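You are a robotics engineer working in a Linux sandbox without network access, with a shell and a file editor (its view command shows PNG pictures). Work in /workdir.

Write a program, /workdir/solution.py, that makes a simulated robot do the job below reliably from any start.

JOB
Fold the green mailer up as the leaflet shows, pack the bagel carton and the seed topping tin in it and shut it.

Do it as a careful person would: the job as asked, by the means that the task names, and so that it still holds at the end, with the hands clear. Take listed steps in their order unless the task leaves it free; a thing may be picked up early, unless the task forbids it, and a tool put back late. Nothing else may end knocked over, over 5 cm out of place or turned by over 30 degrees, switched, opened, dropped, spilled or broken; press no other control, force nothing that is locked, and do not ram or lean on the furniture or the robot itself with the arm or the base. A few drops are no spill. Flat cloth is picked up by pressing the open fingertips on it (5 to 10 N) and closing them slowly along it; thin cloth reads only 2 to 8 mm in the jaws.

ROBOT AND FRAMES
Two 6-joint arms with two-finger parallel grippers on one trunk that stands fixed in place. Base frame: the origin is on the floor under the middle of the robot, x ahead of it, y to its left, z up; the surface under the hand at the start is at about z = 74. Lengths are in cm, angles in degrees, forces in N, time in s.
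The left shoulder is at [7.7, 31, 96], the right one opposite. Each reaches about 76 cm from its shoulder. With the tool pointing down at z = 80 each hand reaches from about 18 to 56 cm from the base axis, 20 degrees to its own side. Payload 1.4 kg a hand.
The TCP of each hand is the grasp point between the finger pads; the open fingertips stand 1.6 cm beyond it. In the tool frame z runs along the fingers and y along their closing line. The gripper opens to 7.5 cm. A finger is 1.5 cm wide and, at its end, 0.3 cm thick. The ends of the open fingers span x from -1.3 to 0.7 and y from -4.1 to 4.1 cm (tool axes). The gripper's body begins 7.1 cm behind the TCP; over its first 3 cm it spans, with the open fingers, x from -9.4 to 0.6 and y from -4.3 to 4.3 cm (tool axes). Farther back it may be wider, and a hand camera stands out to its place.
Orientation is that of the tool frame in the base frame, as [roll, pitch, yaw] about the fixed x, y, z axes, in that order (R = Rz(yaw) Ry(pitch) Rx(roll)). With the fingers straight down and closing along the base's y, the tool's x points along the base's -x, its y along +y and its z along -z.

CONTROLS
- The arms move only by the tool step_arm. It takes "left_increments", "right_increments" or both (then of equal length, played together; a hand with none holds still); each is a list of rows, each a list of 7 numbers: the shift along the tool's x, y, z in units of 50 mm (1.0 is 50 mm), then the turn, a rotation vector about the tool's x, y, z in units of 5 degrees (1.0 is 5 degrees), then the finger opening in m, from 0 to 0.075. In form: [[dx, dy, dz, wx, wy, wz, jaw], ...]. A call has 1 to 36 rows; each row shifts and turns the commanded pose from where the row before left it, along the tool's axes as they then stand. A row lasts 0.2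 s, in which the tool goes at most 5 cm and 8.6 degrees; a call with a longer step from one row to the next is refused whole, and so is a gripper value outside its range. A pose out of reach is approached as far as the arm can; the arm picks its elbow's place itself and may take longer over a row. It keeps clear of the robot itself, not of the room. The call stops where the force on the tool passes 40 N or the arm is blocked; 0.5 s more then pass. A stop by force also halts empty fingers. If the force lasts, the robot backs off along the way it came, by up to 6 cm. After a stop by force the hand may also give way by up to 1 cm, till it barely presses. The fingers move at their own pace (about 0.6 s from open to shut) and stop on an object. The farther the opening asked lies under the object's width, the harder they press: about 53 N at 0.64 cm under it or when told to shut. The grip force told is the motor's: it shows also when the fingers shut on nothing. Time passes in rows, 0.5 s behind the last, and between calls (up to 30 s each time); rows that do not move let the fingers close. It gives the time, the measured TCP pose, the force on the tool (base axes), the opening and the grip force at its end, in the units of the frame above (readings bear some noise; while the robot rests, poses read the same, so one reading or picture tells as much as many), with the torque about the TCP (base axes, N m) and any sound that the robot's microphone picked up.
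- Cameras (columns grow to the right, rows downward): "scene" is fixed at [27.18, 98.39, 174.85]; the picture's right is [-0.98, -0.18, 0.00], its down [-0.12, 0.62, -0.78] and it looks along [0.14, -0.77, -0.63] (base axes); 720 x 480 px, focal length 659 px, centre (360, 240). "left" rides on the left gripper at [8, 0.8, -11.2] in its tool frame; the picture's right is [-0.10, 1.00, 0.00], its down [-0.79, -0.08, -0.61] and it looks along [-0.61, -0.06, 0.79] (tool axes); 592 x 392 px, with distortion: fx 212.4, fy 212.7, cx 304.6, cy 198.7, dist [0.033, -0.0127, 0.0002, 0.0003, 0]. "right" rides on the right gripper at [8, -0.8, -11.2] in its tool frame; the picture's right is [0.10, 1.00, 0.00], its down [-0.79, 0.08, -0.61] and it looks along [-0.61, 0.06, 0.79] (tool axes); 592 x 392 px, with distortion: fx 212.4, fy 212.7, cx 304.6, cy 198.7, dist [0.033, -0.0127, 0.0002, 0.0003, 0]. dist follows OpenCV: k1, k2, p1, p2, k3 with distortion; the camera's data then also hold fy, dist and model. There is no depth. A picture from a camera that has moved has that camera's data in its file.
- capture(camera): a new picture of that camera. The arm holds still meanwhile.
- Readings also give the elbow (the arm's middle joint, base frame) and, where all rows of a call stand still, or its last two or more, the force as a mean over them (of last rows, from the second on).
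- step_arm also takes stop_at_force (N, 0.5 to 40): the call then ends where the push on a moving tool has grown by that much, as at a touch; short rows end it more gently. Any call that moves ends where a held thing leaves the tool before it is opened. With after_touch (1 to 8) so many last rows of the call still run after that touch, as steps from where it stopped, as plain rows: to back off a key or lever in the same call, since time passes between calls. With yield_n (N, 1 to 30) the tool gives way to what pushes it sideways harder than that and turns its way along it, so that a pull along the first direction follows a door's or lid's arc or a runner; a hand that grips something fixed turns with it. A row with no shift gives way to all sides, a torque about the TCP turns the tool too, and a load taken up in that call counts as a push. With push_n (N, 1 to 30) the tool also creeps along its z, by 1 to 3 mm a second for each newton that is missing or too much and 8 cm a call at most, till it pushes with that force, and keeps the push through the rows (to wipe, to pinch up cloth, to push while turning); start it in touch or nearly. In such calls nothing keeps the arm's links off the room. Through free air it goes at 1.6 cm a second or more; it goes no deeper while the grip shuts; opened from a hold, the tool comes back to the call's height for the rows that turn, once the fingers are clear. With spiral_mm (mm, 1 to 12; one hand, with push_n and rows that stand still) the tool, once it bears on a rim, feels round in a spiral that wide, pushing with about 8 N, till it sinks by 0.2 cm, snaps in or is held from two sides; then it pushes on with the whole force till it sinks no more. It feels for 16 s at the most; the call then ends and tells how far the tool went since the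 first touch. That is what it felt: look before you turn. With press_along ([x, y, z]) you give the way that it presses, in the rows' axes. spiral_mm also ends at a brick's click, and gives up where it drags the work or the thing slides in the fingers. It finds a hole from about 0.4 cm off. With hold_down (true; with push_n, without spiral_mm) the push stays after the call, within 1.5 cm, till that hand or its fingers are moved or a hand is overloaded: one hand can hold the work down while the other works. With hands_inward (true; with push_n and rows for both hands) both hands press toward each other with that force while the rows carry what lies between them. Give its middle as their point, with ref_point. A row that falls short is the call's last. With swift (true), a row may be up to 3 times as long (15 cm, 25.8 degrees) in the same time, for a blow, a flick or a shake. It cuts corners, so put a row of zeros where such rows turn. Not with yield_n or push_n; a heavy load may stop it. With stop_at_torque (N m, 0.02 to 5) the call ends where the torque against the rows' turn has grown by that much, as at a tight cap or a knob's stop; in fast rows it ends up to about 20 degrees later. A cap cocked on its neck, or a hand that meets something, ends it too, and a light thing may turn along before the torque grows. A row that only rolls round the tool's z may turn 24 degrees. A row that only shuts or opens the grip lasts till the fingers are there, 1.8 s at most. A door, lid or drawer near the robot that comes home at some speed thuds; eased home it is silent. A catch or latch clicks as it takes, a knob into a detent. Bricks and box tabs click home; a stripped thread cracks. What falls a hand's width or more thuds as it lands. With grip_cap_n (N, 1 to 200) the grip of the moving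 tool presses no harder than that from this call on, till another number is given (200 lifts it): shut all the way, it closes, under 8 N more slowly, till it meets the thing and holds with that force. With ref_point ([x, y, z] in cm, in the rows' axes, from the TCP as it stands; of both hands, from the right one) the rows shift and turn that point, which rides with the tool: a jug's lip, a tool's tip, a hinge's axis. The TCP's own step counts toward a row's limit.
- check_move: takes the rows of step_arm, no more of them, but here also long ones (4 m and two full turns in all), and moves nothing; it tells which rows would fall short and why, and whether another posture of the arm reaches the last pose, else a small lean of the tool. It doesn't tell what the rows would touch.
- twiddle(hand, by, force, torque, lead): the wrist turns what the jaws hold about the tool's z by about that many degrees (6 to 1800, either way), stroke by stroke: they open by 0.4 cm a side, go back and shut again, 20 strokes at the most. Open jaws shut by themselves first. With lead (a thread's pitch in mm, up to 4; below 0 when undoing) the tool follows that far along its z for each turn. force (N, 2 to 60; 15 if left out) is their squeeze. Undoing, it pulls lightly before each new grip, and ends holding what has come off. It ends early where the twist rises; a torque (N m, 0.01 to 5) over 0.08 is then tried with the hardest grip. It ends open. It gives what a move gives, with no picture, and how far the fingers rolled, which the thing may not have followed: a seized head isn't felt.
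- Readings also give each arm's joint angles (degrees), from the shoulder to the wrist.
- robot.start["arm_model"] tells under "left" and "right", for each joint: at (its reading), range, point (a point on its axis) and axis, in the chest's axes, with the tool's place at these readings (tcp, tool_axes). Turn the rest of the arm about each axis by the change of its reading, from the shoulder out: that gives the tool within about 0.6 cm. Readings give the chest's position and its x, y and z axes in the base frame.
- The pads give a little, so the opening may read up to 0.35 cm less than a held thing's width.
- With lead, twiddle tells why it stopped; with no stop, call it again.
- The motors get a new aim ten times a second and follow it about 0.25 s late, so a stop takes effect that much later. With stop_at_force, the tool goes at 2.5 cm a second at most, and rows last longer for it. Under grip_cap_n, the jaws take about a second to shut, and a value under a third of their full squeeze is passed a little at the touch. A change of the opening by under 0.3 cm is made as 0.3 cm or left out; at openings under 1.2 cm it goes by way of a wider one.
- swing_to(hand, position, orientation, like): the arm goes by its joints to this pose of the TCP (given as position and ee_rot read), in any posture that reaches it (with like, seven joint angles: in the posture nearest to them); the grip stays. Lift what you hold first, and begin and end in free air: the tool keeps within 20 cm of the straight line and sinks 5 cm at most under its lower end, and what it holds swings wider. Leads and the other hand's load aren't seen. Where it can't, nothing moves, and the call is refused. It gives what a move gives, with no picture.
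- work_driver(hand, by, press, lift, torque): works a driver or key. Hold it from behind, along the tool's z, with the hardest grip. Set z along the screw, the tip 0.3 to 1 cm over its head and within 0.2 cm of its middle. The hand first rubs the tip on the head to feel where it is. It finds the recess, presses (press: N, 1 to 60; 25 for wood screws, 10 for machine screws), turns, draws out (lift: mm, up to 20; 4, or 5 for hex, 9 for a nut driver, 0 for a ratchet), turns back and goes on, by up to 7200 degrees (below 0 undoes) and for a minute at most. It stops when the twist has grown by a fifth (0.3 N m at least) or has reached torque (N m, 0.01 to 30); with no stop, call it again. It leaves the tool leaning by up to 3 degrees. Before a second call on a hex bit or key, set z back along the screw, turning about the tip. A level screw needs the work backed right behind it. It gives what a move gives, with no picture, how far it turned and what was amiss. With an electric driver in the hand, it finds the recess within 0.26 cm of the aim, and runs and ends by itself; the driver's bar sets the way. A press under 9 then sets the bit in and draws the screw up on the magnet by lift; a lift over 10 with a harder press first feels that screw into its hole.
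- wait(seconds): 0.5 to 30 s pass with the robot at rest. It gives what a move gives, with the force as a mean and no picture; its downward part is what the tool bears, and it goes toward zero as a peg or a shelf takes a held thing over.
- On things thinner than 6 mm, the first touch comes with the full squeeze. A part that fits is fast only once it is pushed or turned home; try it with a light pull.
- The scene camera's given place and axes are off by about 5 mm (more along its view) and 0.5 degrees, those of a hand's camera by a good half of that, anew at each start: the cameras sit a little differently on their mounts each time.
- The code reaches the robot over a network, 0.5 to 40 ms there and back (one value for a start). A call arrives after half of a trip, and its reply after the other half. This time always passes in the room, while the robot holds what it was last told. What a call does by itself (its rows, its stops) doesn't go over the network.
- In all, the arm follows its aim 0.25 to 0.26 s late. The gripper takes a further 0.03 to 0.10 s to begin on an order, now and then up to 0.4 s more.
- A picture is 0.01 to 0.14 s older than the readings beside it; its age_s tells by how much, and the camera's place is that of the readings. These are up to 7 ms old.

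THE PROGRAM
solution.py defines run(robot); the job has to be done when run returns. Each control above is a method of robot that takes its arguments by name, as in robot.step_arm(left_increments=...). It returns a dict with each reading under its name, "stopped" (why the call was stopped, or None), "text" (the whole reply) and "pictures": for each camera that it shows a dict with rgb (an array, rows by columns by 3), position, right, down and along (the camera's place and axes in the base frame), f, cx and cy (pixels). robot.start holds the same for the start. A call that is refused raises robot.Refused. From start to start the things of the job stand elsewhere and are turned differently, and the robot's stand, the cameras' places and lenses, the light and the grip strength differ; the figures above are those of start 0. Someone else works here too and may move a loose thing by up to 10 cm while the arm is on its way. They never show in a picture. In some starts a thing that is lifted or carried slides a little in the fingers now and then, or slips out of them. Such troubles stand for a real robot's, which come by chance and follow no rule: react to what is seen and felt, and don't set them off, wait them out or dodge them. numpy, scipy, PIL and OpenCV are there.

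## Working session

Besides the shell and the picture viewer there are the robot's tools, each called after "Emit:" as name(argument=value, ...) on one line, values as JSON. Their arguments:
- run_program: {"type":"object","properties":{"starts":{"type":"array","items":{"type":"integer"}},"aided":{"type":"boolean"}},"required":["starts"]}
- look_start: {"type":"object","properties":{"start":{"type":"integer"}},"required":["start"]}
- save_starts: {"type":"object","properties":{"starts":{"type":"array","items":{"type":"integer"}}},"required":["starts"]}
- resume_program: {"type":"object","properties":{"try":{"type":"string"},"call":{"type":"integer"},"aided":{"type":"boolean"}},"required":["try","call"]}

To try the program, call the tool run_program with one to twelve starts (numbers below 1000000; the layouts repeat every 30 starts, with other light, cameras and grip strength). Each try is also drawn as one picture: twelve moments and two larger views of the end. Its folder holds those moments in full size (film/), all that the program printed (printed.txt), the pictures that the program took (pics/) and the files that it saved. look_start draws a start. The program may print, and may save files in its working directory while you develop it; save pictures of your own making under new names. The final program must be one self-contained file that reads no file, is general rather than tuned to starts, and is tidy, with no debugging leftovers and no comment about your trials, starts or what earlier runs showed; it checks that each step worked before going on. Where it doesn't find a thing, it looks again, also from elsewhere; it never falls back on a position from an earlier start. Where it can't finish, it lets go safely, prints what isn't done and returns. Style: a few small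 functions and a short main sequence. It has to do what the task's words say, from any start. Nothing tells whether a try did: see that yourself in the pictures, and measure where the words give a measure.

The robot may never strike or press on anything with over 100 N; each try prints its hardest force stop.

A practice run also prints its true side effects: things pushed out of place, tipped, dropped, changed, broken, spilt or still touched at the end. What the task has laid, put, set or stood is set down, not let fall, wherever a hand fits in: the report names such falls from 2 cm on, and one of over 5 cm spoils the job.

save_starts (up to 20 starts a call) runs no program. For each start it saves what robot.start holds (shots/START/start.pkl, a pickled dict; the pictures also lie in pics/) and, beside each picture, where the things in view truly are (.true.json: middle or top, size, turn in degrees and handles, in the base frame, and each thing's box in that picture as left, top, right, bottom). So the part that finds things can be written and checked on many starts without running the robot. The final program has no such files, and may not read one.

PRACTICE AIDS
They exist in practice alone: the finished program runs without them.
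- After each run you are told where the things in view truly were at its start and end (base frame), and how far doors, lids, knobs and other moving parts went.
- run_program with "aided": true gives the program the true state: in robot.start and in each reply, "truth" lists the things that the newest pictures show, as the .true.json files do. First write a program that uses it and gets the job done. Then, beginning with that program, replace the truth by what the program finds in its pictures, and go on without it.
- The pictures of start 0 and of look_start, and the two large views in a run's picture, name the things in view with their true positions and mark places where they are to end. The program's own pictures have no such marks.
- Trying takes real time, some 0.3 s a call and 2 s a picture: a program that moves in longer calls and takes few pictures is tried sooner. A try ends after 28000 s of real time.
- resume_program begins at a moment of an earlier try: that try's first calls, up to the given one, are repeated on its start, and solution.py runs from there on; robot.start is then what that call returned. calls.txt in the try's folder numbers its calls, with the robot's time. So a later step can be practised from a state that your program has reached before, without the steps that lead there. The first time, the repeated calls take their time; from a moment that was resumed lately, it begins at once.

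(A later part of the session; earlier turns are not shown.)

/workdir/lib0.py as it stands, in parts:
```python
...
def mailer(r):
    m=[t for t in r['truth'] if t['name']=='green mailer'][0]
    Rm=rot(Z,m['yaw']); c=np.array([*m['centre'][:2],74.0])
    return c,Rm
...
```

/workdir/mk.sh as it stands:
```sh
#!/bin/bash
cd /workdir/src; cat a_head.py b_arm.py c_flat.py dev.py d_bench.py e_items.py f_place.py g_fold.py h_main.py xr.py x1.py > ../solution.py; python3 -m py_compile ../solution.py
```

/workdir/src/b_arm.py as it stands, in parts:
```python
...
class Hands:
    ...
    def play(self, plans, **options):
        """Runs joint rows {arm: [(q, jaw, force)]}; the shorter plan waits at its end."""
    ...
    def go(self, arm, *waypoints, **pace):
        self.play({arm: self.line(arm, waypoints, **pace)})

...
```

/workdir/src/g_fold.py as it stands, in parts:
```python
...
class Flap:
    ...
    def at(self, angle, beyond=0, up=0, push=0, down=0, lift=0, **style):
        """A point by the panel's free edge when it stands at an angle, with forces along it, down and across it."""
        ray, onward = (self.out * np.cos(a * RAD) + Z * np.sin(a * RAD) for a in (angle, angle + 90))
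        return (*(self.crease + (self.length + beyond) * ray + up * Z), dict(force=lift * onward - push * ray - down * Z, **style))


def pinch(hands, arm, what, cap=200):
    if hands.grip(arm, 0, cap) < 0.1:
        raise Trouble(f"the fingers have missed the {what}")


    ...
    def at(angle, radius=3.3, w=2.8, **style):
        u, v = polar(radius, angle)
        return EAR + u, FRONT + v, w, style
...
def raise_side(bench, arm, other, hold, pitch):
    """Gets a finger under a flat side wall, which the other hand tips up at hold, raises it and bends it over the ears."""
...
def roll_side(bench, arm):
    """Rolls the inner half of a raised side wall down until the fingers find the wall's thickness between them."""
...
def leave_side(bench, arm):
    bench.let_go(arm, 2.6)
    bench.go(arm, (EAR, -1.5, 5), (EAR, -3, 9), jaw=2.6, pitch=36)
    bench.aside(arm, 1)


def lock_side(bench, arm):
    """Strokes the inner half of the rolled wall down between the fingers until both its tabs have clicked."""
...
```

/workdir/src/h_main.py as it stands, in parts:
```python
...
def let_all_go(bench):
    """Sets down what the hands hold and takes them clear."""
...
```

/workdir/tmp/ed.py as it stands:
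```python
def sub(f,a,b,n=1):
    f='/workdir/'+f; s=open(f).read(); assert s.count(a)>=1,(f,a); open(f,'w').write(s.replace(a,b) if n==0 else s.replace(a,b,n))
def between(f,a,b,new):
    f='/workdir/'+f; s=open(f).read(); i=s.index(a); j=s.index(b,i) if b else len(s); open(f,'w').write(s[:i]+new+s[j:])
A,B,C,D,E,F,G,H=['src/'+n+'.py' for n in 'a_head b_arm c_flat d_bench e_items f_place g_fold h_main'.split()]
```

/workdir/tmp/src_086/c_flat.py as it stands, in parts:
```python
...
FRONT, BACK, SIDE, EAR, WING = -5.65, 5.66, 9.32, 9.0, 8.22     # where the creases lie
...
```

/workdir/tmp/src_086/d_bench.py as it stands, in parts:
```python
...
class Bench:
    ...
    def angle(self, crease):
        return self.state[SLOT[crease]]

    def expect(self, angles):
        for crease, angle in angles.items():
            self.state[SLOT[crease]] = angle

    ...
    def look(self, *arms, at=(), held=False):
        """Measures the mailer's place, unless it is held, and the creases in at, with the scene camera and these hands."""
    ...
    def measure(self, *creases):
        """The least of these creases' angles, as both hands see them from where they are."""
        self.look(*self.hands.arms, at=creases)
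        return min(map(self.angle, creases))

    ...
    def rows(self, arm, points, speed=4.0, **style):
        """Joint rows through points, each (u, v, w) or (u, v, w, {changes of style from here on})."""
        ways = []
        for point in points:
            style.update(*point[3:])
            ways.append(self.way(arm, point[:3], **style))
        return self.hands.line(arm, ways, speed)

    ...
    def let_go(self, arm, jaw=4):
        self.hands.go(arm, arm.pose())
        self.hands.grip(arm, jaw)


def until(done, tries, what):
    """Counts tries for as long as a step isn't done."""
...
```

```bash
cd /workdir && for s in 13 16; do grep -nE "^STAGE|TROUBLE" runs/085_start$s/log.txt | head -14 | tr '\n' ' '; echo; done; grep -v more runs/085_start16/log.txt | sed -n '/^225 /,/^250 /p' | cut -c1-200
```

```text
1:STAGE lay 0 42:STAGE lbe 62 64:STAGE rbe 87 86:STAGE front 112 133:STAGE rfe 152 158:STAGE lfe 183 172:STAGE right 201 204:TROUBLE something slipped from the fingers 237 217:STAGE left 253 319:TROUBLE the left wall's tabs have not clicked 357 332:STAGE carton 373 362:STAGE tin 401 391:STAGE wings 429 418:STAGE shut 459 
1:STAGE lay 0 43:STAGE lbe 59 65:STAGE rbe 84 87:STAGE front 109 132:STAGE rfe 148 157:STAGE lfe 179 171:STAGE right 197 204:TROUBLE something slipped from the fingers 234 217:STAGE left 250 223:TROUBLE an arm was stopped 258 238:TROUBLE the fingers have missed the right wall 276 253:TROUBLE the fingers have missed the right wall 294 268:TROUBLE the fingers have missed the right wall 312 279:STAGE end 322 
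225  R(9.4 0.1 3.3) e(0.0 0.1 0.3) F(-2 -0 -0) j0.9/56 M(39.6 -0.1 -86 tilt1)  
226  R(9.3 -0.0 3.3) e(-0.2 -0.1 -0.0) F(-0 -1 -2) j0.9/56 M(39.6 -0.1 -86)  
227  R(9.3 0.0 3.3) e(-0.2 -0.0 -0.0) F(-3 2 -2) j2.0/1 riw=101 row=89  
228  R(8.7 -1.3 3.9) e(-0.3 0.2 0.1) F(4 -5 0) j2.0/2 M(39.2 0.2 -89) lbe=90 rbe=89 rfe=89 riw=94 rwt=67  
229  R(8.9 -1.3 3.9) e(-0.1 0.2 0.1) F(3 -3 1) j1.2/8 M(39.1 0.2 -89) rbe=90 rfe=90 riw=104 row=90 rwt=70  
230  R(8.9 -1.3 3.9) e(-0.1 0.2 0.1) F(2 -2 1) j1.2/8   
231  R(9.0 -1.4 3.8) e(-0.0 0.1 0.1) F(-1 4 11) j1.2/8   
232  R(9.1 -1.4 3.7) e(0.1 0.1 0.2) F(2 2 15) j1.2/9   
233  R(9.2 -1.4 3.3) e(0.2 0.1 0.1) F(2 -3 19) j1.3/12   
234  R(9.1 -2.7 0.3) e(0.1 -1.2 -2.5) F(-0 1 -1) j1.1/4 M(39.2 0.1 -90 tilt1) riw=109 rwt=69 stopped in row 1 (right hand): the held thing left the tool; the commanded pose is now the measured one 
TROUBLE something slipped from the fingers 234
235  L(-8.5 2.8 3.7) e(0.0 -0.0 -0.0) F(-5 -3 3) j0.2/56   
236  L(-8.5 2.8 3.6) e(0.1 -0.1 -0.1) F(-3 -2 2) j5.0/0 M(39.2 0.2 -90) bw=82 lbe=89 riw=110 rwt=70  
237  L(-8.7 2.7 15.3) e(-0.2 -0.1 -0.4) F(2 2 -4) j5.0/0 l=-2  
238  R(9.1 -2.7 0.3) e(-0.1 -0.0 -0.0) F(-1 2 4) j0.9/4   
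239  R(9.9 -2.8 0.4) e(0.7 -0.1 0.1) F(-0 1 4) j5.0/0 M(39.3 0.7 -90) riw=106 rwt=68  
240  R(10.1 -3.1 12.0) e(0.2 -0.4 -0.4) F(1 -0 -5) j5.0/2 M(37.7 -3.1 -89 tilt20) bw=77 fw=77 rbe=89 rfe=89 riw=85 row=88 rwt=54  
241  L(-8.7 2.6 15.9) e(-0.1 -0.1 -0.4) F(-1 0 -3) j5.0/0   
242  L(-19.0 -1.0 13.6) e(0.0 -0.1 -0.4) F(-0 -8 -3) j7.0/0   
243  R(10.3 -3.5 12.8) e(0.2 -0.4 -0.2) F(1 -0 -3) j5.0/2 M(37.3 -3.4 -89 tilt21)  
244  R(19.1 -1.2 13.9) e(0.1 -0.2 -0.1) F(-1 -2 -1) j7.0/0 M(33.3 -11.5 -50 tilt31) bw=42 fw=74 rbe=85 riw=60 row=52 rwt=38  
  SEE (38.4 -11.8 -50.5) err (5.05 -0.32 -0.52) 80 front=84/74 back=89/42 rbe=90/85 ro=1/52 rt=0/38 ri=0/60 !!
  SEE (38.3 -11.7 -50.7) err (4.99 -0.25 -0.66) 97 front=84/74 back=89/42 rbe=90/85 ro=119/52 rt=0/38 ri=0/60 !!
STAGE left 250
  SEE (38.2 -11.7 -50.4) err (4.94 -0.23 -0.37) 84 front=84/74 back=89/42 lo=19/0 rbe=90/85 ro=90/52 rt=0/38 ri=0/60 !!
254  R(10.3 2.3 4.9) e(1.3 2.3 2.3) F(-0 -1 5) j3.0/0 M(44.0 -6.9 -57 tilt4) bw=41 fw=85 rfe=65 riw=76 row=11 rwt=55  
255  R(9.9 2.2 4.6) e(0.9 2.2 2.0) F(1 1 5) j0.2/56 M(44.7 -8.4 -55) bw=40 fw=82 lbe=89 rfe=95 riw=64 row=22 rwt=46  
  SEE (47.5 -12.5 -54.2) err (2.77 -4.12 0.77) 115 back=89/40 lo=19/0 rfe=90/95 rbe=90/85 ro=90/22 rt=0/46 ri=0/64 !!
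258  L(-26.7 1.6 7.0) e(-2.0 1.6 6.0) F(1 -0 0) j0.9/0   ["left hand out of reach, approached as far as the arm can: row 13 (row 13: the arm would meet the robot's body; short by 0.7 cm and 4.0 degree
TROUBLE an arm was stopped 258
259  L(-26.7 1.6 6.9) e(0.0 0.0 -0.2) F(-1 0 2) j0.0/43   
260  L(-26.6 1.6 6.8) e(0.1 -0.0 -0.3) F(-2 0 2) j5.0/0   
261  L(-26.7 1.5 18.5) e(-0.1 -0.1 -0.2) F(0 1 -6) j5.0/0   
262  R(3.7 -4.1 4.7) e(-0.1 0.1 0.1) F(-1 -5 1) j0.2/56   
263  R(4.0 -4.1 4.7) e(0.2 0.1 0.1) F(-0 -2 1) j5.0/0 M(44.7 -8.6 -54) rfe=91 riw=61 row=19 rwt=43  
264  R(3.9 -4.2 16.5) e(-0.0 -0.1 -0.2) F(1 1 -3) j5.0/0 riw=60 row=22 rwt=42  
265  L(-26.7 1.5 19.3) e(-0.0 -0.1 -0.3) F(1 1 -2) j5.0/0   
266  L(-16.1 10.2 13.8) e(-0.1 -0.1 -0.2) F(-6 -2 -0) j7.1/0 bw=40  
267  R(4.0 -4.3 17.2) e(0.0 -0.2 -0.3) F(1 0 -3) j5.0/0 lfe=90  
268  R(14.8 -12.1 14.1) e(-0.1 -0.2 0.2) F(-3 -2 -1) j7.0/0   
  SEE (47.6 -12.6 -53.8) err (2.91 -4.04 0.25) 216 back=89/40 lo=19/0 rbe=90/85 ro=90/22 rt=0/42 ri=0/60 !!
  SEE (47.6 -12.7 -54.0) err (2.92 -4.07 0.05) 218 back=89/40 lo=2/0 rbe=90/85 ro=90/22 rt=0/42 ri=0/60 !!
275  R(9.1 -0.2 2.9) e(0.2 -0.2 0.3) F(-3 -8 3) j3.0/0 M(45.4 -7.8 -49) fw=82 rbe=85 riw=91 row=7 rwt=66  
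276  R(9.3 0.1 2.9) e(0.3 0.1 0.3) F(-0 -1 2) j0.0/38 M(45.4 -7.3 -51) bw=41 riw=76 row=8 rwt=56  
TROUBLE the fingers have missed the right wall 276
277  L(-16.2 10.4 13.9) e(-0.0 0.1 0.0) F(1 2 1) j7.1/0   
278  L(-16.3 10.3 13.8) e(-0.0 0.1 0.0) F(-1 0 1) j7.5/0   
279  L(-16.4 10.5 26.0) e(-0.1 0.1 0.1) F(-4 -1 -1) j7.5/0 M(45.4 -7.2 -51) riw=75  
280  R(9.6 0.2 3.0) e(0.3 0.1 0.1) F(-3 -6 2) j0.0/39 riw=71 row=9 rwt=52  
281  R(9.6 0.2 3.0) e(0.3 0.1 0.1) F(-1 -2 1) j5.0/0 M(44.6 -4.5 -55) bw=40 riw=69 row=11 rwt=51  
282  R(9.6 -0.1 14.7) e(-0.1 -0.3 -0.4) F(-1 -3 -3) j5.0/0 riw=64 row=20 rwt=46  
283  L(-16.4 10.4 26.7) e(-0.1 -0.0 -0.3) F(1 1 -0) j7.5/0   
284  L(-15.9 10.3 14.0) e(0.0 -0.0 -0.0) F(0 1 2) j7.1/0 lfe=90  
285  R(9.5 -0.3 15.3) e(-0.1 -0.2 -0.3) F(-1 -1 -3) j5.0/0   
286  R(14.6 -12.1 14.0) e(-0.1 -0.1 -0.0) F(5 5 -1) j7.0/0 fw=82  
  SEE (47.4 -8.6 -54.5) err (2.82 -4.11 0.49) 224 back=89/40 rbe=90/85 ro=90/20 rt=0/46 ri=0/64 !!
  SEE (47.4 -8.6 -54.6) err (2.83 -4.12 0.45) 220 back=89/40 lo=3/-0 rbe=90/85 ro=90/20 rt=0/46 ri=0/64 !!
293  R(9.3 -0.1 2.9) e(0.3 -0.1 0.3) F(-2 -8 3) j3.0/0 M(44.9 -3.6 -52) rfe=91 riw=87 row=4 rwt=63  
294  R(9.4 -0.1 2.9) e(0.4 -0.1 0.3) F(-1 -4 2) j0.0/39 riw=76 row=8 rwt=55  
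TROUBLE the fingers have missed the right wall 294
295  L(-12.7 7.9 13.8) e(-0.0 -0.0 -0.1) F(0 1 3) j7.1/0   
296  L(-12.8 7.8 13.5) e(-0.1 -0.1 -0.3) F(1 1 1) j7.5/0 riw=75  
297  L(-12.8 7.8 25.6) e(0.0 -0.0 0.0) F(-12 -5 -6) j7.5/0 M(44.9 -3.5 -52) riw=74  
298  R(9.7 0.0 3.0) e(0.2 0.1 0.0) F(-3 -5 1) j0.0/39 riw=70 row=9 rwt=51  
299  R(9.7 0.1 3.0) e(0.3 0.1 0.1) F(-1 -5 0) j5.0/0 M(44.1 -0.9 -55) riw=69 row=11  
300  R(9.7 -0.1 14.7) e(0.0 -0.1 -0.3) F(1 0 -2) j5.0/0 M(44.1 -0.8 -55) riw=64 row=20 rwt=46  
301  L(-12.9 7.8 26.1) e(-0.1 -0.0 -0.3) F(-11 -6 -6) j7.5/0   
302  L(-16.3 10.3 13.5) e(-0.3 0.1 -0.5) F(3 0 3) j7.0/0 lfe=90  
303  R(9.8 -0.1 15.6) e(0.0 -0.1 -0.1) F(-0 -1 -3) j5.0/0   
304  R(14.8 -12.1 13.8) e(-0.1 -0.2 -0.2) F(1 3 -1) j7.0/0 fw=82  
  SEE (46.9 -4.9 -54.6) err (2.79 -4.14 0.40) 229 back=89/40 rbe=90/85 ro=90/20 rt=0/46 ri=0/64 !!
  SEE (46.9 -5.0 -54.7) err (2.79 -4.17 0.26) 234 back=89/40 lo=3/-0 rbe=90/85 ro=90/20 rt=0/46 ri=0/64 !!
311  R(9.3 -0.1 2.9) e(0.3 -0.1 0.3) F(-2 -9 4) j3.0/0 M(44.6 0.0 -51) rbe=85 rfe=91 riw=88 row=3 rwt=63  
312  R(9.4 0.2 2.9) e(0.4 0.2 0.4) F(-1 -3 2) j0.0/43 riw=77 row=7 rwt=55  
TROUBLE the fingers have missed the right wall 312
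313  L(-13.4 8.5 12.9) e(-0.3 -0.1 -0.5) F(1 0 3) j7.0/0   
314  L(-13.4 8.5 12.8) e(-0.3 -0.1 -0.6) F(1 0 2) j7.5/0   
315  L(-13.6 8.6 24.5) e(-0.2 0.1 -0.3) F(-6 -5 -4) j7.5/0 M(44.6 0.1 -52) riw=76  
316  R(9.7 0.3 3.1) e(0.3 0.1 0.2) F(-1 -5 1) j0.0/43 riw=71 row=8 rwt=51  
317  R(9.7 0.3 3.1) e(0.4 0.1 0.2) F(-1 -5 1) j5.0/0 M(43.9 2.6 -55) rfe=90 riw=72 row=10 rwt=53  
318  R(9.8 -0.0 14.6) e(0.1 -0.3 -0.5) F(0 0 -4) j5.0/0 riw=64 row=19 rwt=46  
319  L(-13.7 8.6 25.3) e(-0.1 0.0 -0.3) F(-4 -4 -2) j7.5/0   
320  L(-16.2 10.2 13.8) e(-0.1 0.0 -0.2) F(0 -1 2) j6.9/0 lfe=90  
321  R(9.8 -0.2 15.2) e(-0.0 -0.2 -0.4) F(-0 -1 -2) j5.0/0   
322  R(15.0 -11.9 13.8) e(0.1 -0.1 -0.2) F(5 7 -0) j7.0/0 fw=82  
STAGE end 322
```

```bash
cd /workdir && grep -v more runs/085_start13/log.txt | sed -n '/^227 /,/^STAGE left/p' | cut -c1-200
```

```text
227  R(9.3 -0.2 2.9) e(-0.1 -0.2 -0.1) F(0 -2 1) j0.9/50 riw=110 rwt=70  
228  R(9.3 -0.2 3.0) e(-0.1 -0.2 -0.1) F(-1 -2 0) j0.9/49   
229  R(9.2 -0.2 3.0) e(-0.1 0.0 0.1) F(-3 3 0) j0.9/49   
230  R(9.1 -0.2 3.0) e(-0.2 -0.0 0.0) F(-2 2 -0) j2.0/0 riw=101 row=89  
231  R(8.6 -1.5 3.7) e(-0.4 0.0 -0.1) F(3 -5 0) j2.0/1 M(38.8 0.0 -91) lbe=89 rbe=89 rfe=89 riw=94 rwt=69  
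232  R(8.8 -1.5 3.7) e(-0.2 -0.0 -0.1) F(2 -2 -0) j1.3/8 rbe=90 rfe=90 riw=101 row=90 rwt=71  
233  R(8.8 -1.5 3.7) e(-0.2 -0.0 -0.1) F(1 -2 0) j1.3/8   
234  R(8.8 -1.7 3.5) e(-0.2 -0.2 -0.2) F(2 -3 9) j1.3/7 riw=102  
235  R(8.7 -1.9 3.2) e(-0.3 -0.4 -0.3) F(-1 0 13) j1.3/8   
236  R(8.9 -2.3 2.0) e(-0.2 -0.8 -1.2) F(-2 1 9) j1.2/5 M(38.8 0.0 -92) riw=107 rwt=70  
237  R(9.0 -3.1 0.9) e(0.0 -1.6 -1.9) F(-1 -0 1) j0.9/4 M(38.7 -0.2 -92 tilt1) lbe=90 riw=109 rwt=72 stopped in row 1 (right hand): the held thing left the tool; the commanded pose is now the measured
TROUBLE something slipped from the fingers 237
238  L(-8.6 2.8 3.8) e(0.1 -0.1 -0.1) F(-3 -2 2) j0.2/50   
239  L(-8.7 2.8 3.7) e(-0.0 -0.2 -0.1) F(-3 -2 2) j5.1/0 M(38.6 -0.2 -92) bw=82 riw=108  
240  L(-8.9 2.6 15.3) e(-0.2 -0.1 -0.4) F(1 -0 -4) j5.1/0   
241  R(9.2 -3.1 0.9) e(0.1 0.1 -0.0) F(-2 1 -1) j0.9/5 M(38.6 -0.3 -92)  
242  R(9.4 -3.3 0.7) e(0.3 -0.1 -0.1) F(-2 1 -1) j5.0/0 rwt=71  
243  R(9.8 -3.6 12.5) e(0.4 -0.3 -0.2) F(1 0 -3) j5.0/0 M(38.5 -0.3 -92) fw=83  
244  L(-9.0 2.5 16.0) e(-0.1 -0.1 -0.4) F(1 2 -3) j5.1/0   
245  L(-19.0 -1.8 13.6) e(-0.0 -0.1 -0.4) F(1 -2 -1) j7.1/0   
246  R(10.1 -3.9 13.2) e(0.3 -0.3 -0.3) F(1 -1 -3) j5.0/0   
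247  R(19.2 -0.6 13.9) e(0.2 -0.3 -0.1) F(-0 1 0) j7.0/0 lbe=90  
  SEE (38.4 -0.3 -91.7) err (-0.07 0.02 0.30) 416 back=88/82 ro=1/90 rt=0/71 ri=0/108 
  SEE (38.4 -0.3 -91.8) err (-0.09 -0.01 0.23) 445 back=88/82 ro=129/90 rt=0/71 ri=0/108 
STAGE left 253
```

```bash
cd /workdir/tmp && cat > p1.py <<'EOF'
from ed import *
between(G,'def hold_right_wall(','# ---------------------------------------------------------------- the lid','''def grip_wall(bench, arm):
    bench.go(arm, (EAR, -3, 9), (EAR, -2, 5), (EAR, 0, 2.6), jaw=3, pitch=36)
    pinch(bench.hands, arm, arm.side + " wall")


def hold_right_wall(bench):
    """Gives where and at what pitch the right hand holds the mailer."""
    grip_wall(bench, bench.hands.right)
    bench.look(bench.hands.left)
    return (EAR, 0, 2.6), 36


def fold_side(bench, arm, other, take_hold):
    """Folds a side wall over the ears and locks it, from as far as it has got."""
    hands, (outer, top, inner) = bench.hands, (f"{arm.side} {part}" for part in ("outer", "top", "inner"))
    for _ in until(lambda: bench.measure(outer) > 70 and hands.clicks >= 2, 3, f"the {arm.side} wall does not stay up"):
        if bench.angle(outer) > 70:
            grip_wall(bench, arm)
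        else:
            hands.clicks, hold = 0, take_hold(bench)
            bench.expect({top: 46, inner: 60})
            if bench.angle(outer) < 25:
                raise_side(bench, arm, other, *hold)
            else:
                bench.go(arm, (19, 0, 9), (16, 0, 4.5), (9.9, 0, 4.5, dict(lean=30)), lean=35, pitch=36, jaw=7.4, finger=-1, speed=1.5)
            roll_side(bench, arm)
        lock_side(bench, arm)
        bench.expect({"front": 89, outer: 90, top: 80, inner: 100})
        leave_side(bench, arm)
        if other.jaw == 0:
            leave_side(bench, other)
    bench.expect({outer: 90})


''')
EOF
python3 p1.py && cd .. && cat > src/x1.py <<'EOF'
FROM, UNTIL, SLOW, STRICT = ('085_start16',226,'right'), 'right', (), False
def custom(b, items):
    b.expect({'right top': 46, 'right inner': 60})
    let_all_go(b); b.look(*b.hands.arms)
EOF
./mk.sh
```

```text
(no output)
```

Emit:
resume_program(try="085_start16", call=226, aided=true)

```text
start 16: the program ran to its end; ended at 370 s after 73 calls; force stops 0; side effects: none; picture: runs/088_start16/film.png
truly, at the start (base frame, cm): green mailer middle [34.8, -3.0, 74.1], turned -127.0 degrees; bagel carton middle [48.3, 30.5, 75.1], turned 86.0 degrees; green mailer inside top [35.2, -3.2, 74.3], turned -127.0 degrees; seed topping tin middle [29.8, -44.8, 74.8], turned 103.0 degrees; green mailer right wall top middle [25.2, -15.8, 74.1], turned to 0.0 degrees (shut 90.0, open 0.0); green mailer right outer wall middle [27.3, -13.0, 74.1], turned to -0.0 degrees (shut 90.0, open 0.0); green mailer right inner wall middle [23.2, -18.5, 74.1], turned to 0.0 degrees (shut 90.0, open 0.0); green mailer right back ear middle [34.9, -17.4, 74.1], turned to 0.0 degrees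 (shut 90.0, open 0.0); green mailer right front ear middle [21.0, -7.0, 74.1], turned to -0.0 degrees (shut 90.0, open 0.0); green mailer right lid wing middle [42.5, -21.9, 74.1], turned to 0.0 degrees (shut 90.0, open 0.0); green mailer back wall middle [41.9, -8.3, 74.1], turned to -0.0 degrees (shut 90.0, open 0.0); green mailer front wall middle [27.8, 2.3, 74.1], turned to 0.0 degrees (shut 90.0, open 0.0); green mailer lid middle [48.8, -13.5, 74.1], turned to -0.0 degrees (shut 90.0, open 0.0); green mailer left back ear middle [48.7, 1.0, 74.1], turned to 0.0 degrees (shut 90.0, open 0.0); green mailer left outer wall middle [42.4, 7.0, 74.1], turned to -0.0 degrees (shut 90.0, open 0.0); green mailer tuck flap middle [55.4, -18.4, 74.1], turned to -0.0 degrees (shut 90.0, open 0.0)
truly, at the end (base frame, cm): green mailer middle [38.8, 6.5, 78.0], turned -86.0 degrees; bagel carton middle [47.2, 36.9, 75.1], turned -180.0 degrees; seed topping tin middle [29.8, -44.8, 74.8], turned 103.0 degrees; green mailer left front ear middle [37.9, 15.4, 82.8], turned to 89.7 degrees (shut 90.0, open 0.0); green mailer left outer wall middle [38.0, 18.9, 78.0], turned to -0.0 degrees (shut 90.0, open 0.0); green mailer left wall top middle [37.8, 22.4, 78.0], turned to 0.0 degrees (shut 90.0, open 0.0); green mailer front wall middle [36.5, 6.3, 84.3], turned to 83.5 degrees (shut 90.0, open 0.0); green mailer left inner wall middle [37.5, 25.8, 78.0], turned to -0.1 degrees (shut 90.0, open 0.0); green mailer left back ear middle [45.4, 16.1, 76.7], turned to 86.7 degrees (shut 90.0, open 0.0); green mailer right inner wall middle [43.2, -8.4, 81.6], turned to 57.0 degrees (shut 90.0, open 0.0); green mailer right wall top middle [41.0, -9.1, 79.2], turned to 34.8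 degrees (shut 90.0, open 0.0); green mailer right outer wall middle [40.2, -5.9, 78.5], turned to 13.0 degrees (shut 90.0, open 0.0); green mailer right front ear middle [39.1, -2.6, 82.7], turned to 89.3 degrees (shut 90.0, open 0.0); green mailer back wall middle [46.2, 7.0, 74.2], turned to 42.2 degrees (shut 90.0, open 0.0); green mailer left lid wing middle [54.1, 18.0, 74.2], turned to 0.0 degrees (shut 90.0, open 0.0); green mailer right back ear middle [46.7, -2.9, 76.5], turned to 69.2 degrees (shut 90.0, open 0.0)
truly, parts that move: green mailer right wall top turns from 90 (shut) to 0 (open) degrees: 0 at the start, 0 to 68.4 on the way, 34.8 at the end; green mailer right outer wall turns from 90 (shut) to 0 (open) degrees: -0 at the start, -0 to 90.1 on the way, 13 at the end; green mailer right inner wall turns from 90 (shut) to 0 (open) degrees: 0 at the start, 0 to 111.9 on the way, 57 at the end; green mailer right back ear turns from 90 (shut) to 0 (open) degrees: 0 at the start, 0 to 83.3 on the way, 69.2 at the end; green mailer right front ear turns from 90 (shut) to 0 (open) degrees: -0 at the start, -0 to 89.6 on the way, 89.3 at the end; green mailer right lid wing turns from 90 (shut) to 0 (open) degrees: 0 at the start, 0 to 0.2 on the way, 0.2 at the end; green mailer back wall turns from 90 (shut) to 0 (open) degrees: -0 at the start, -0 to 90.4 on the way, 42.2 at the end; green mailer front wall turns from 90 (shut) to 0 (open) degrees: 0 at the start, 0 to 83.8 on the way, 83.5 at the end
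Trouble: the fingers have missed the left back ear
Trouble: the mailer is not to be seen
Trouble: the mailer is not to be seen
Trouble: the mailer is not to be seen
Not done: the back and right walls
```

```bash
cd /workdir && grep -v more runs/088_start16/log.txt | cut -c1-200 | head -40
```

```text
227  L(-8.7 2.8 3.6) e(-0.0 0.1 0.1) F(-3 -0 2) j0.2/56   
228  L(-8.7 2.8 3.6) e(-0.0 0.1 0.1) F(-4 -2 2) j5.0/0 M(39.7 -0.1 -86) bw=83  
229  L(-8.8 2.6 15.4) e(-0.1 -0.1 -0.2) F(-1 -1 -5) j5.0/0 M(39.7 -0.1 -87) bw=82  
230  R(9.3 0.0 3.4) e(-0.0 -0.0 0.0) F(-3 2 -2) j0.8/56   
231  R(9.3 0.0 3.4) e(-0.0 -0.0 0.0) F(-2 2 -2) j5.0/0 M(39.7 -0.4 -86) bw=79 rfe=89 riw=85 row=88 rwt=60  
232  R(9.3 0.1 15.4) e(-0.0 0.1 -0.0) F(0 -1 -5) j5.0/0 M(39.5 -0.9 -86) bw=46 riw=62 row=51 rwt=42  
233  L(-8.7 2.5 16.2) e(0.0 -0.1 -0.2) F(-1 1 -4) j5.0/0   
234  L(-19.0 -1.1 13.9) e(0.0 -0.1 -0.1) F(-0 -4 -1) j7.1/0   
235  R(9.2 0.1 16.3) e(-0.0 0.1 -0.1) F(0 -1 -2) j5.0/0   
236  R(18.9 -1.1 14.0) e(-0.1 -0.0 0.0) F(-2 -1 -1) j7.0/0   
237   scene rbe=83
  SEE (39.4 -0.7 -85.6) err (-0.07 0.16 0.38) 293 back=89/46 rbe=90/83 ro=1/51 rt=46/42 
STAGE right 239
  SEE (39.4 -0.8 -85.6) err (-0.07 0.13 0.40) 331 back=89/46 rbe=90/83 ro=50/51 rt=46/42 
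  SEE (39.4 -0.8 -85.5) err (-0.07 0.10 0.47) 530 back=45/46 rbe=90/83 rt=46/42 
246  R(8.9 6.8 5.4) e(-0.1 1.1 1.1) F(1 -5 3) j4.0/0 M(39.6 1.3 -86 tilt13) bw=43 rbe=72 riw=68 row=32 rwt=50  
247  R(8.7 6.7 5.3) e(-0.3 1.0 1.0) F(2 -3 4) j0.2/56 M(38.1 6.4 -85 tilt22) fw=84 lbe=87 rbe=69 riw=51 row=6 rwt=32  
248  R(8.9 6.2 4.6) e(-0.1 0.3 0.3) F(1 -3 3) j0.2/56 M(37.9 6.4 -86 tilt26) riw=57  
249  L(-8.8 6.2 4.6) e(0.2 0.0 0.2) F(-0 1 2) j4.0/0 bw=41 riw=58  
250  L(-9.0 6.3 4.6) e(0.0 0.0 0.2) F(0 -1 1) j0.0/40   
TROUBLE the fingers have missed the left back ear 250
251  L(-9.0 6.2 4.6) e(0.0 -0.0 -0.0) F(-1 -3 2) j0.0/39   
252  L(-9.1 6.1 4.3) e(-0.1 -0.2 -0.3) F(1 -1 2) j5.0/0   
253  L(-9.1 6.2 15.8) e(-0.0 0.1 -0.4) F(3 3 0) j5.0/0   
254  R(8.9 6.3 4.6) e(-0.1 0.1 0.1) F(1 -1 -1) j0.2/55 riw=57  
255  R(8.9 6.3 4.6) e(-0.1 0.1 0.1) F(-0 -1 1) j5.0/0 M(37.7 6.4 -86 tilt22) row=11 rwt=34  
256  R(8.8 6.3 16.6) e(-0.1 -0.0 -0.0) F(1 -1 -4) j5.0/0 M(38.8 6.5 -86 tilt42) bw=42 row=13 rwt=35  
257  L(-9.3 6.1 16.6) e(-0.1 -0.1 -0.2) F(-7 -13 -5) j5.0/0   
258  L(-19.0 0.4 13.9) e(-0.0 -0.1 -0.1) F(4 7 0) j7.0/0   
259  R(8.8 6.3 17.5) e(-0.0 0.0 -0.1) F(-1 1 -3) j5.0/0   
260  R(18.8 -2.5 14.0) e(-0.1 -0.0 0.1) F(0 -4 0) j7.0/0   
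262   left rbe=69
TROUBLE the mailer is not to be seen 263
264  L(-19.1 0.2 13.8) e(-0.0 -0.2 -0.1) F(-1 -1 -0) j7.0/0   
265  L(-19.1 0.2 13.8) e(-0.0 -0.2 -0.1) F(2 1 -1) j7.5/0   
266  L(-19.2 0.0 25.7) e(-0.1 -0.1 -0.1) F(-1 -3 -5) j7.5/0   
267  R(18.8 -2.5 14.1) e(0.0 -0.0 -0.0) F(-0 -3 -2) j7.0/0   
268  R(18.8 -2.5 14.1) e(-0.0 0.0 0.0) F(-1 -3 -1) j7.5/0   
269  R(18.8 -2.5 26.2) e(-0.1 -0.0 0.1) F(0 -7 -4) j7.5/0   
```

View /workdir/runs/088_start16/film.png

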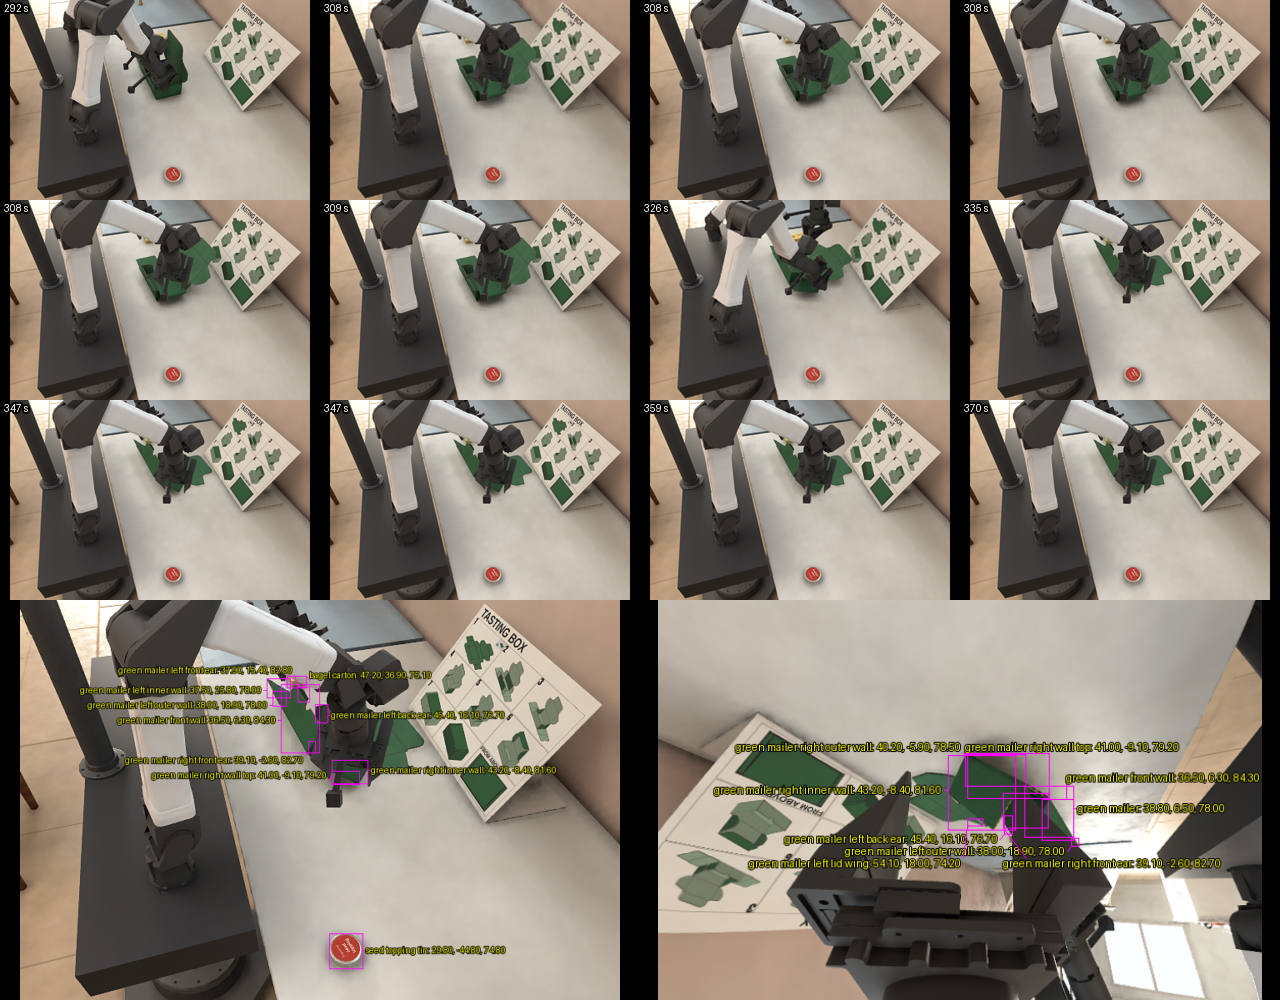

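```bash
cd /workdir/tmp && cat > p1.py <<'EOF'
from ed import *
between(G,'''    hands, start = bench.hands, bench.measure("back")''','''    bench.expect({"back": 89})''','''    hands, start = bench.hands, bench.measure("back")
    left, right = hands.arms
    if start < 35:
        bench.go(right, (EAR + 2, 7, 11, dict(pitch=6)), at(start, 3, 8, 5), at(start, 3, 2.8, 5), jaw=4)
        pinch(hands, right, "right back ear")
        bench.go(right, *[at(angle, 3, 2.8, 5, 2) for angle in (*np.linspace(start, 43, 5)[1:], 43)])
        start = 42
    bench.go(left, (EAR + 2, 4, 12, dict(pitch=6)), at(start, 7.3, 7.8, -38), at(start, 3.3, 2.8, -38), jaw=4)
    pinch(hands, left, "left back ear")
    if right.jaw == 0:
        bench.state[:3] = bench.home = np.array([39.0, 0, -90])
        hands.play({right: bench.rows(right, [at(43, 3, 2.8, 5, 2)] * 2, 1.5), left: bench.rows(left, [at(42, 3.3, 2.8, -38, 2)] * 2, 1.5)})
        bench.let_go(right)
        bench.go(right, (EAR, 2, 9), (18, -3, 12, dict(pitch=30, lean=15, roll=50, jaw=7)), pitch=45, jaw=4)
    bench.go(left, *[at(angle, 3.3, 2.8, -38, 4) for angle in (*np.linspace(start, 89, 5)[1:], 89)])
''')
EOF
python3 p1.py && cd .. && ./mk.sh
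```

```text
(no output)
```

Emit:
resume_program(try="085_start16", call=226, aided=true)

```text
start 16: the program ran to its end; ended at 489 s after 154 calls; force stops 0; side effects: none; picture: runs/089_start16/film.png
truly, at the start (base frame, cm): green mailer middle [34.8, -3.0, 74.1], turned -127.0 degrees; bagel carton middle [48.3, 30.5, 75.1], turned 86.0 degrees; green mailer inside top [35.2, -3.2, 74.3], turned -127.0 degrees; seed topping tin middle [29.8, -44.8, 74.8], turned 103.0 degrees; green mailer right wall top middle [25.2, -15.8, 74.1], turned to 0.0 degrees (shut 90.0, open 0.0); green mailer right outer wall middle [27.3, -13.0, 74.1], turned to -0.0 degrees (shut 90.0, open 0.0); green mailer right inner wall middle [23.2, -18.5, 74.1], turned to 0.0 degrees (shut 90.0, open 0.0); green mailer right back ear middle [34.9, -17.4, 74.1], turned to 0.0 degrees (shut 90.0, open 0.0); green mailer right front ear middle [21.0, -7.0, 74.1], turned to -0.0 degrees (shut 90.0, open 0.0); green mailer right lid wing middle [42.5, -21.9, 74.1], turned to 0.0 degrees (shut 90.0, open 0.0); green mailer back wall middle [41.9, -8.3, 74.1], turned to -0.0 degrees (shut 90.0, open 0.0); green mailer front wall middle [27.8, 2.3, 74.1], turned to 0.0 degrees (shut 90.0, open 0.0); green mailer lid middle [48.8, -13.5, 74.1], turned to -0.0 degrees (shut 90.0, open 0.0); green mailer left back ear middle [48.7, 1.0, 74.1], turned to 0.0 degrees (shut 90.0, open 0.0); green mailer left outer wall middle [42.4, 7.0, 74.1], turned to -0.0 degrees (shut 90.0, open 0.0); green mailer tuck flap middle [55.4, -18.4, 74.1], turned to -0.0 degrees (shut 90.0, open 0.0)
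truly, at the end (base frame, cm): green mailer middle [41.6, 1.4, 74.1], turned -81.0 degrees; bagel carton middle [47.2, 36.9, 75.1], turned -180.0 degrees; green mailer inside top [42.0, 1.5, 74.3], turned -81.0 degrees; seed topping tin middle [29.8, -44.8, 74.8], turned 103.0 degrees; green mailer right wall top middle [43.7, -11.7, 79.4], turned to 35.3 degrees (shut 90.0, open 0.0); green mailer right inner wall middle [43.3, -9.0, 81.2], turned to 65.3 degrees (shut 90.0, open 0.0); green mailer left inner wall middle [38.4, 20.6, 74.2], turned to -0.0 degrees (shut 90.0, open 0.0); green mailer left wall top middle [39.0, 17.2, 74.2], turned to 0.1 degrees (shut 90.0, open 0.0); green mailer right outer wall middle [43.4, -9.7, 76.6], turned to 51.4 degrees (shut 90.0, open 0.0); green mailer left back ear middle [46.0, 11.3, 78.1], turned to 89.0 degrees (shut 90.0, open 0.0); green mailer right front ear middle [39.6, -8.0, 77.4], turned to 90.8 degrees (shut 90.0, open 0.0); green mailer left front ear middle [36.7, 9.7, 77.4], turned to 89.9 degrees (shut 90.0, open 0.0); green mailer left lid wing middle [53.6, 14.1, 82.6], turned to 0.0 degrees (shut 90.0, open 0.0); green mailer left outer wall middle [39.5, 13.8, 74.2], turned to 0.1 degrees (shut 90.0, open 0.0); green mailer right back ear middle [48.9, -6.5, 78.1], turned to 89.2 degrees (shut 90.0, open 0.0); green mailer right lid wing middle [57.0, -6.7, 82.6], turned to 0.2 degrees (shut 90.0, open 0.0)
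truly, parts that move: green mailer right wall top turns from 90 (shut) to 0 (open) degrees: 0 at the start, 0 to 68.4 on the way, 35.3 at the end; green mailer right outer wall turns from 90 (shut) to 0 (open) degrees: -0 at the start, -0 to 90.1 on the way, 51.4 at the end; green mailer right inner wall turns from 90 (shut) to 0 (open) degrees: 0 at the start, 0 to 112 on the way, 65.3 at the end; green mailer right back ear turns from 90 (shut) to 0 (open) degrees: 0 at the start, 0 to 93.1 on the way, 89.2 at the end; green mailer right front ear turns from 90 (shut) to 0 (open) degrees: -0 at the start, -0 to 100.3 on the way, 90.8 at the end; green mailer right lid wing turns from 90 (shut) to 0 (open) degrees: 0 at the start, 0 to 0.2 on the way, 0.2 at the end; green mailer back wall turns from 90 (shut) to 0 (open) degrees: -0 at the start, -0 to 90.4 on the way, 45.9 at the end; green mailer front wall turns from 90 (shut) to 0 (open) degrees: 0 at the start, 0 to 84.2 on the way, 83.8 at the end
Trouble: the right wall has not rolled over
Trouble: the right wall has not rolled over
Trouble: the right wall has not rolled over
Trouble: the right wall has not rolled over
Not done: the back and right walls
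```

```bash
cd /workdir && grep -v more runs/089_start16/log.txt | cut -c1-170 | sed -n '15,60p'
```

```text
  SEE (39.4 -0.5 -85.6) err (-0.12 0.16 0.40) 325 back=89/46 rbe=90/83 ro=50/51 rt=46/42 
  SEE (39.4 -0.6 -85.5) err (-0.12 0.13 0.45) 526 back=45/46 rbe=90/83 rt=46/42 
246  L(-8.8 5.8 4.6) e(0.2 -0.2 0.2) F(0 -1 3) j4.0/0 bw=46 fw=84  
247  L(-8.9 5.8 4.5) e(0.1 -0.1 0.1) F(1 1 3) j0.2/56 M(39.5 -0.6 -85) lbe=90  
248  L(-8.8 2.6 3.5) e(0.2 -0.3 0.0) F(1 0 8) j0.2/56 M(39.6 -0.6 -85) bw=90  
250   right row=50
  SEE (39.5 -0.5 -85.3) err (-0.14 0.13 -0.33) 257 back=89/90 rbe=90/83 rt=46/42 
251  R(7.2 0.2 6.2) e(0.5 0.2 -0.1) F(4 -6 2) j7.3/0 rbe=89 rfe=89 row=79  
252  R(9.9 -0.8 2.9) e(0.5 -0.8 -0.1) F(-5 3 0) j6.2/55 M(39.5 -0.5 -86) rfe=96 riw=90 row=56 rwt=29  
253  R(9.9 -0.9 2.8) e(0.5 -0.8 -0.2) F(-3 2 -0) j6.2/55   
254  R(10.7 -1.0 2.2) e(1.3 -0.9 -0.8) F(-5 4 -0) j5.9/56 rfe=91 riw=79 row=48 rwt=38  
255  R(10.7 -1.0 2.2) e(1.3 -0.9 -0.8) F(-3 3 0) j5.9/55 riw=80  
256  R(10.7 -1.0 2.2) e(1.3 -1.0 -0.8) F(-3 4 -0) j5.9/56 riw=79  
257  R(10.8 -1.0 2.2) e(1.4 -1.0 -0.8) F(-3 3 0) j5.9/56   
258  R(10.7 -1.0 2.3) e(1.3 -1.0 -0.7) F(-2 2 -4) j5.9/56 M(39.6 -0.5 -85) row=49 rwt=37  
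259  R(10.7 -1.0 2.2) e(1.3 -1.0 -0.8) F(-3 1 -1) j5.9/56   
260  R(10.7 -1.0 2.3) e(1.3 -1.0 -0.8) F(-3 2 -5) j5.9/56   
261  R(10.7 -1.0 2.2) e(1.3 -1.0 -0.8) F(-3 2 -3) j5.9/56   
TROUBLE the right wall has not rolled over 261
262  L(-8.7 2.6 3.6) e(0.1 0.0 0.1) F(-1 2 1) j0.2/56 M(39.6 -0.6 -85) riw=78  
263  L(-8.7 2.5 3.6) e(0.1 -0.1 0.0) F(1 1 1) j5.0/0 bw=70 fw=84 lbe=88 rbe=91 riw=79  
264  L(-8.7 2.2 15.4) e(-0.0 -0.2 -0.2) F(2 2 -4) j5.0/0 bw=60 riw=78  
265  R(10.2 -0.5 2.5) e(-0.6 0.5 1.5) F(-0 -0 0) j5.9/55 M(39.9 -0.1 -85) bw=56 row=50 rwt=35 stopped in row 3 (right hand): the force on the tool changed by as much as w
266  R(10.1 -0.4 2.4) e(-0.0 0.1 -0.1) F(2 -2 3) j5.9/55 M(40.0 -0.1 -85) rbe=92  
267  R(10.3 -0.5 2.0) e(0.1 -0.0 -0.5) F(2 -2 2) j6.7/0 bw=46 rbe=89 riw=65  
268  R(10.2 -0.1 13.6) e(-0.0 0.4 -0.4) F(1 -0 -4) j6.7/0   
269  L(-8.7 2.1 16.1) e(0.0 -0.1 -0.2) F(0 1 -4) j5.0/0   
270  L(-19.0 0.5 14.0) e(0.0 -0.1 -0.0) F(-1 -3 -1) j7.1/0   
271  R(10.2 0.4 14.8) e(0.0 0.5 0.2) F(1 -2 -1) j6.7/0   
272  R(18.5 -2.4 13.7) e(-0.4 0.1 -0.3) F(-1 -2 -2) j7.0/0   
  SEE (39.9 0.0 -84.6) err (-0.09 0.11 0.35) 318 back=89/46 rt=46/35 ri=60/65 
  SEE (39.9 0.0 -84.7) err (-0.09 0.11 0.35) 322 back=89/46 ro=49/50 rt=46/35 ri=60/65 
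  SEE (39.9 -0.0 -84.6) err (-0.09 0.09 0.37) 480 back=46/46 rt=46/35 ri=60/65 
282  L(-8.9 5.9 4.7) e(0.1 -0.0 0.2) F(1 -0 3) j4.0/0 bw=46 fw=84  
283  L(-9.0 5.8 4.4) e(-0.0 -0.1 -0.0) F(-1 -1 1) j0.2/56 M(40.0 0.2 -85) lbe=90 rwt=36  
284  L(-9.0 2.7 3.5) e(0.0 -0.2 0.0) F(-0 -1 8) j0.2/56 M(40.0 0.1 -84) bw=89  
285   scene row=50
  SEE (39.9 0.2 -84.3) err (-0.06 0.14 -0.32) 240 back=88/89 rt=46/36 ri=60/65 
287  R(7.2 0.3 5.7) e(0.5 0.3 -0.6) F(3 -0 1) j7.3/0 rbe=89 rfe=91 row=77 rwt=45  
288  R(9.8 -0.4 2.8) e(0.4 -0.4 -0.2) F(-4 1 2) j6.1/55 rfe=100 riw=91 row=57 rwt=27  
289  R(9.9 -0.4 2.8) e(0.5 -0.4 -0.2) F(-4 0 4) j6.1/55 M(40.1 0.1 -84)  
290  R(10.8 -0.7 1.8) e(1.4 -0.7 -1.2) F(-3 5 -0) j5.8/56 lbe=89 rfe=91 riw=79 row=49 rwt=38  
291  R(10.8 -0.7 1.8) e(1.4 -0.7 -1.2) F(-3 4 -0) j5.8/56   
292  R(10.8 -0.8 1.8) e(1.4 -0.8 -1.2) F(-3 2 -4) j5.8/56 fw=84 row=50 rwt=37  
293  R(10.8 -0.8 1.8) e(1.4 -0.8 -1.2) F(-2 1 -4) j5.8/56 M(40.2 0.1 -84)  
294  R(10.8 -0.9 1.7) e(1.4 -0.8 -1.3) F(-3 1 0) j5.8/56 riw=80  
```

```bash
cd /workdir/tmp && cat > p1.py <<'EOF'
from ed import *
sub(G,'''                bench.go(arm, (19, 0, 9), (16, 0, 4.5), (9.9, 0, 4.5, dict(lean=30)), lean=35, pitch=36, jaw=7.4, finger=-1, speed=1.5)
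''','''                bench.go(arm, (19, 0, 9), (16, 0, 4.5), (9.4, 0, 4.5, dict(force=-3 * X)), (9.4, 0, 4.5, dict(jaw=4.5)), (9.4, 0, 4, dict(lean=8)),
                         lean=45, pitch=36, jaw=7.4, finger=-1, speed=1.5)
''')
EOF
python3 p1.py && cd .. && echo "FROM, UNTIL, SLOW, STRICT = ('089_start16',239,'right'), 'right', (), True" > src/x1.py && ./mk.sh
```

```text
(no output)
```

Emit:
resume_program(try="089_start16", call=13, aided=true)

```text
start 16: the program ran to its end; ended at 20 s after 4 calls; force stops 0; side effects: none; picture: runs/090_start16/film.png
truly, at the start (base frame, cm): green mailer middle [34.8, -3.0, 74.1], turned -127.0 degrees; bagel carton middle [48.3, 30.5, 75.1], turned 86.0 degrees; green mailer inside top [35.2, -3.2, 74.3], turned -127.0 degrees; seed topping tin middle [29.8, -44.8, 74.8], turned 103.0 degrees; green mailer right wall top middle [25.2, -15.8, 74.1], turned to 0.0 degrees (shut 90.0, open 0.0); green mailer right outer wall middle [27.3, -13.0, 74.1], turned to -0.0 degrees (shut 90.0, open 0.0); green mailer right inner wall middle [23.2, -18.5, 74.1], turned to 0.0 degrees (shut 90.0, open 0.0); green mailer right back ear middle [34.9, -17.4, 74.1], turned to 0.0 degrees (shut 90.0, open 0.0); green mailer right front ear middle [21.0, -7.0, 74.1], turned to -0.0 degrees (shut 90.0, open 0.0); green mailer right lid wing middle [42.5, -21.9, 74.1], turned to 0.0 degrees (shut 90.0, open 0.0); green mailer back wall middle [41.9, -8.3, 74.1], turned to -0.0 degrees (shut 90.0, open 0.0); green mailer front wall middle [27.8, 2.3, 74.1], turned to 0.0 degrees (shut 90.0, open 0.0); green mailer lid middle [48.8, -13.5, 74.1], turned to -0.0 degrees (shut 90.0, open 0.0); green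 mailer left back ear middle [48.7, 1.0, 74.1], turned to 0.0 degrees (shut 90.0, open 0.0); green mailer left outer wall middle [42.4, 7.0, 74.1], turned to -0.0 degrees (shut 90.0, open 0.0); green mailer tuck flap middle [55.4, -18.4, 74.1], turned to -0.0 degrees (shut 90.0, open 0.0)
truly, at the end (base frame, cm): green mailer middle [34.8, -3.0, 74.1], turned -127.0 degrees; bagel carton middle [48.3, 30.5, 75.1], turned 86.0 degrees; green mailer inside top [35.2, -3.2, 74.3], turned -127.0 degrees; seed topping tin middle [29.8, -44.8, 74.8], turned 103.0 degrees; green mailer right inner wall middle [23.2, -18.5, 74.1], turned to 0.0 degrees (shut 90.0, open 0.0); green mailer left front ear middle [34.8, 11.4, 74.1], turned to -0.0 degrees (shut 90.0, open 0.0); green mailer right wall top middle [25.2, -15.8, 74.1], turned to 0.0 degrees (shut 90.0, open 0.0); green mailer front wall middle [27.8, 2.3, 74.1], turned to 0.0 degrees (shut 90.0, open 0.0); green mailer right back ear middle [34.9, -17.4, 74.1], turned to 0.0 degrees (shut 90.0, open 0.0); green mailer right outer wall middle [27.3, -13.0, 74.1], turned to -0.0 degrees (shut 90.0, open 0.0); green mailer right lid wing middle [42.5, -21.9, 74.1], turned to 0.0 degrees (shut 90.0, open 0.0); green mailer left outer wall middle [42.4, 7.0, 74.1], turned to -0.0 degrees (shut 90.0, open 0.0); green mailer left wall top middle [44.4, 9.8, 74.1], turned to 0.0 degrees (shut 90.0, open 0.0); green mailer right front ear middle [21.0, -7.0, 74.1], turned to -0.0 degrees (shut 90.0, open 0.0); green mailer left inner wall middle [46.5, 12.5, 74.1], turned to 0.0 degrees (shut 90.0, open 0.0); green mailer back wall middle [41.9, -8.3, 74.1], turned to -0.0 degrees (shut 90.0, open 0.0)
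truly, parts that move: green mailer right wall top turns from 90 (shut) to 0 (open) degrees: 0 at the start, 0 to 0 on the way, 0 at the end; green mailer right outer wall turns from 90 (shut) to 0 (open) degrees: -0 at the start, -0 to -0 on the way, -0 at the end; green mailer right inner wall turns from 90 (shut) to 0 (open) degrees: 0 at the start, 0 to 0 on the way, 0 at the end; green mailer right back ear turns from 90 (shut) to 0 (open) degrees: 0 at the start, 0 to 0 on the way, 0 at the end; green mailer right front ear turns from 90 (shut) to 0 (open) degrees: -0 at the start, -0 to -0 on the way, -0 at the end; green mailer right lid wing turns from 90 (shut) to 0 (open) degrees: 0 at the start, 0 to 0 on the way, 0 at the end; green mailer back wall turns from 90 (shut) to 0 (open) degrees: -0 at the start, -0 to -0 on the way, -0 at the end; green mailer front wall turns from 90 (shut) to 0 (open) degrees: 0 at the start, 0 to 0 on the way, 0 at the end
Trouble: an arm was stopped
Not done: the back and right walls
```

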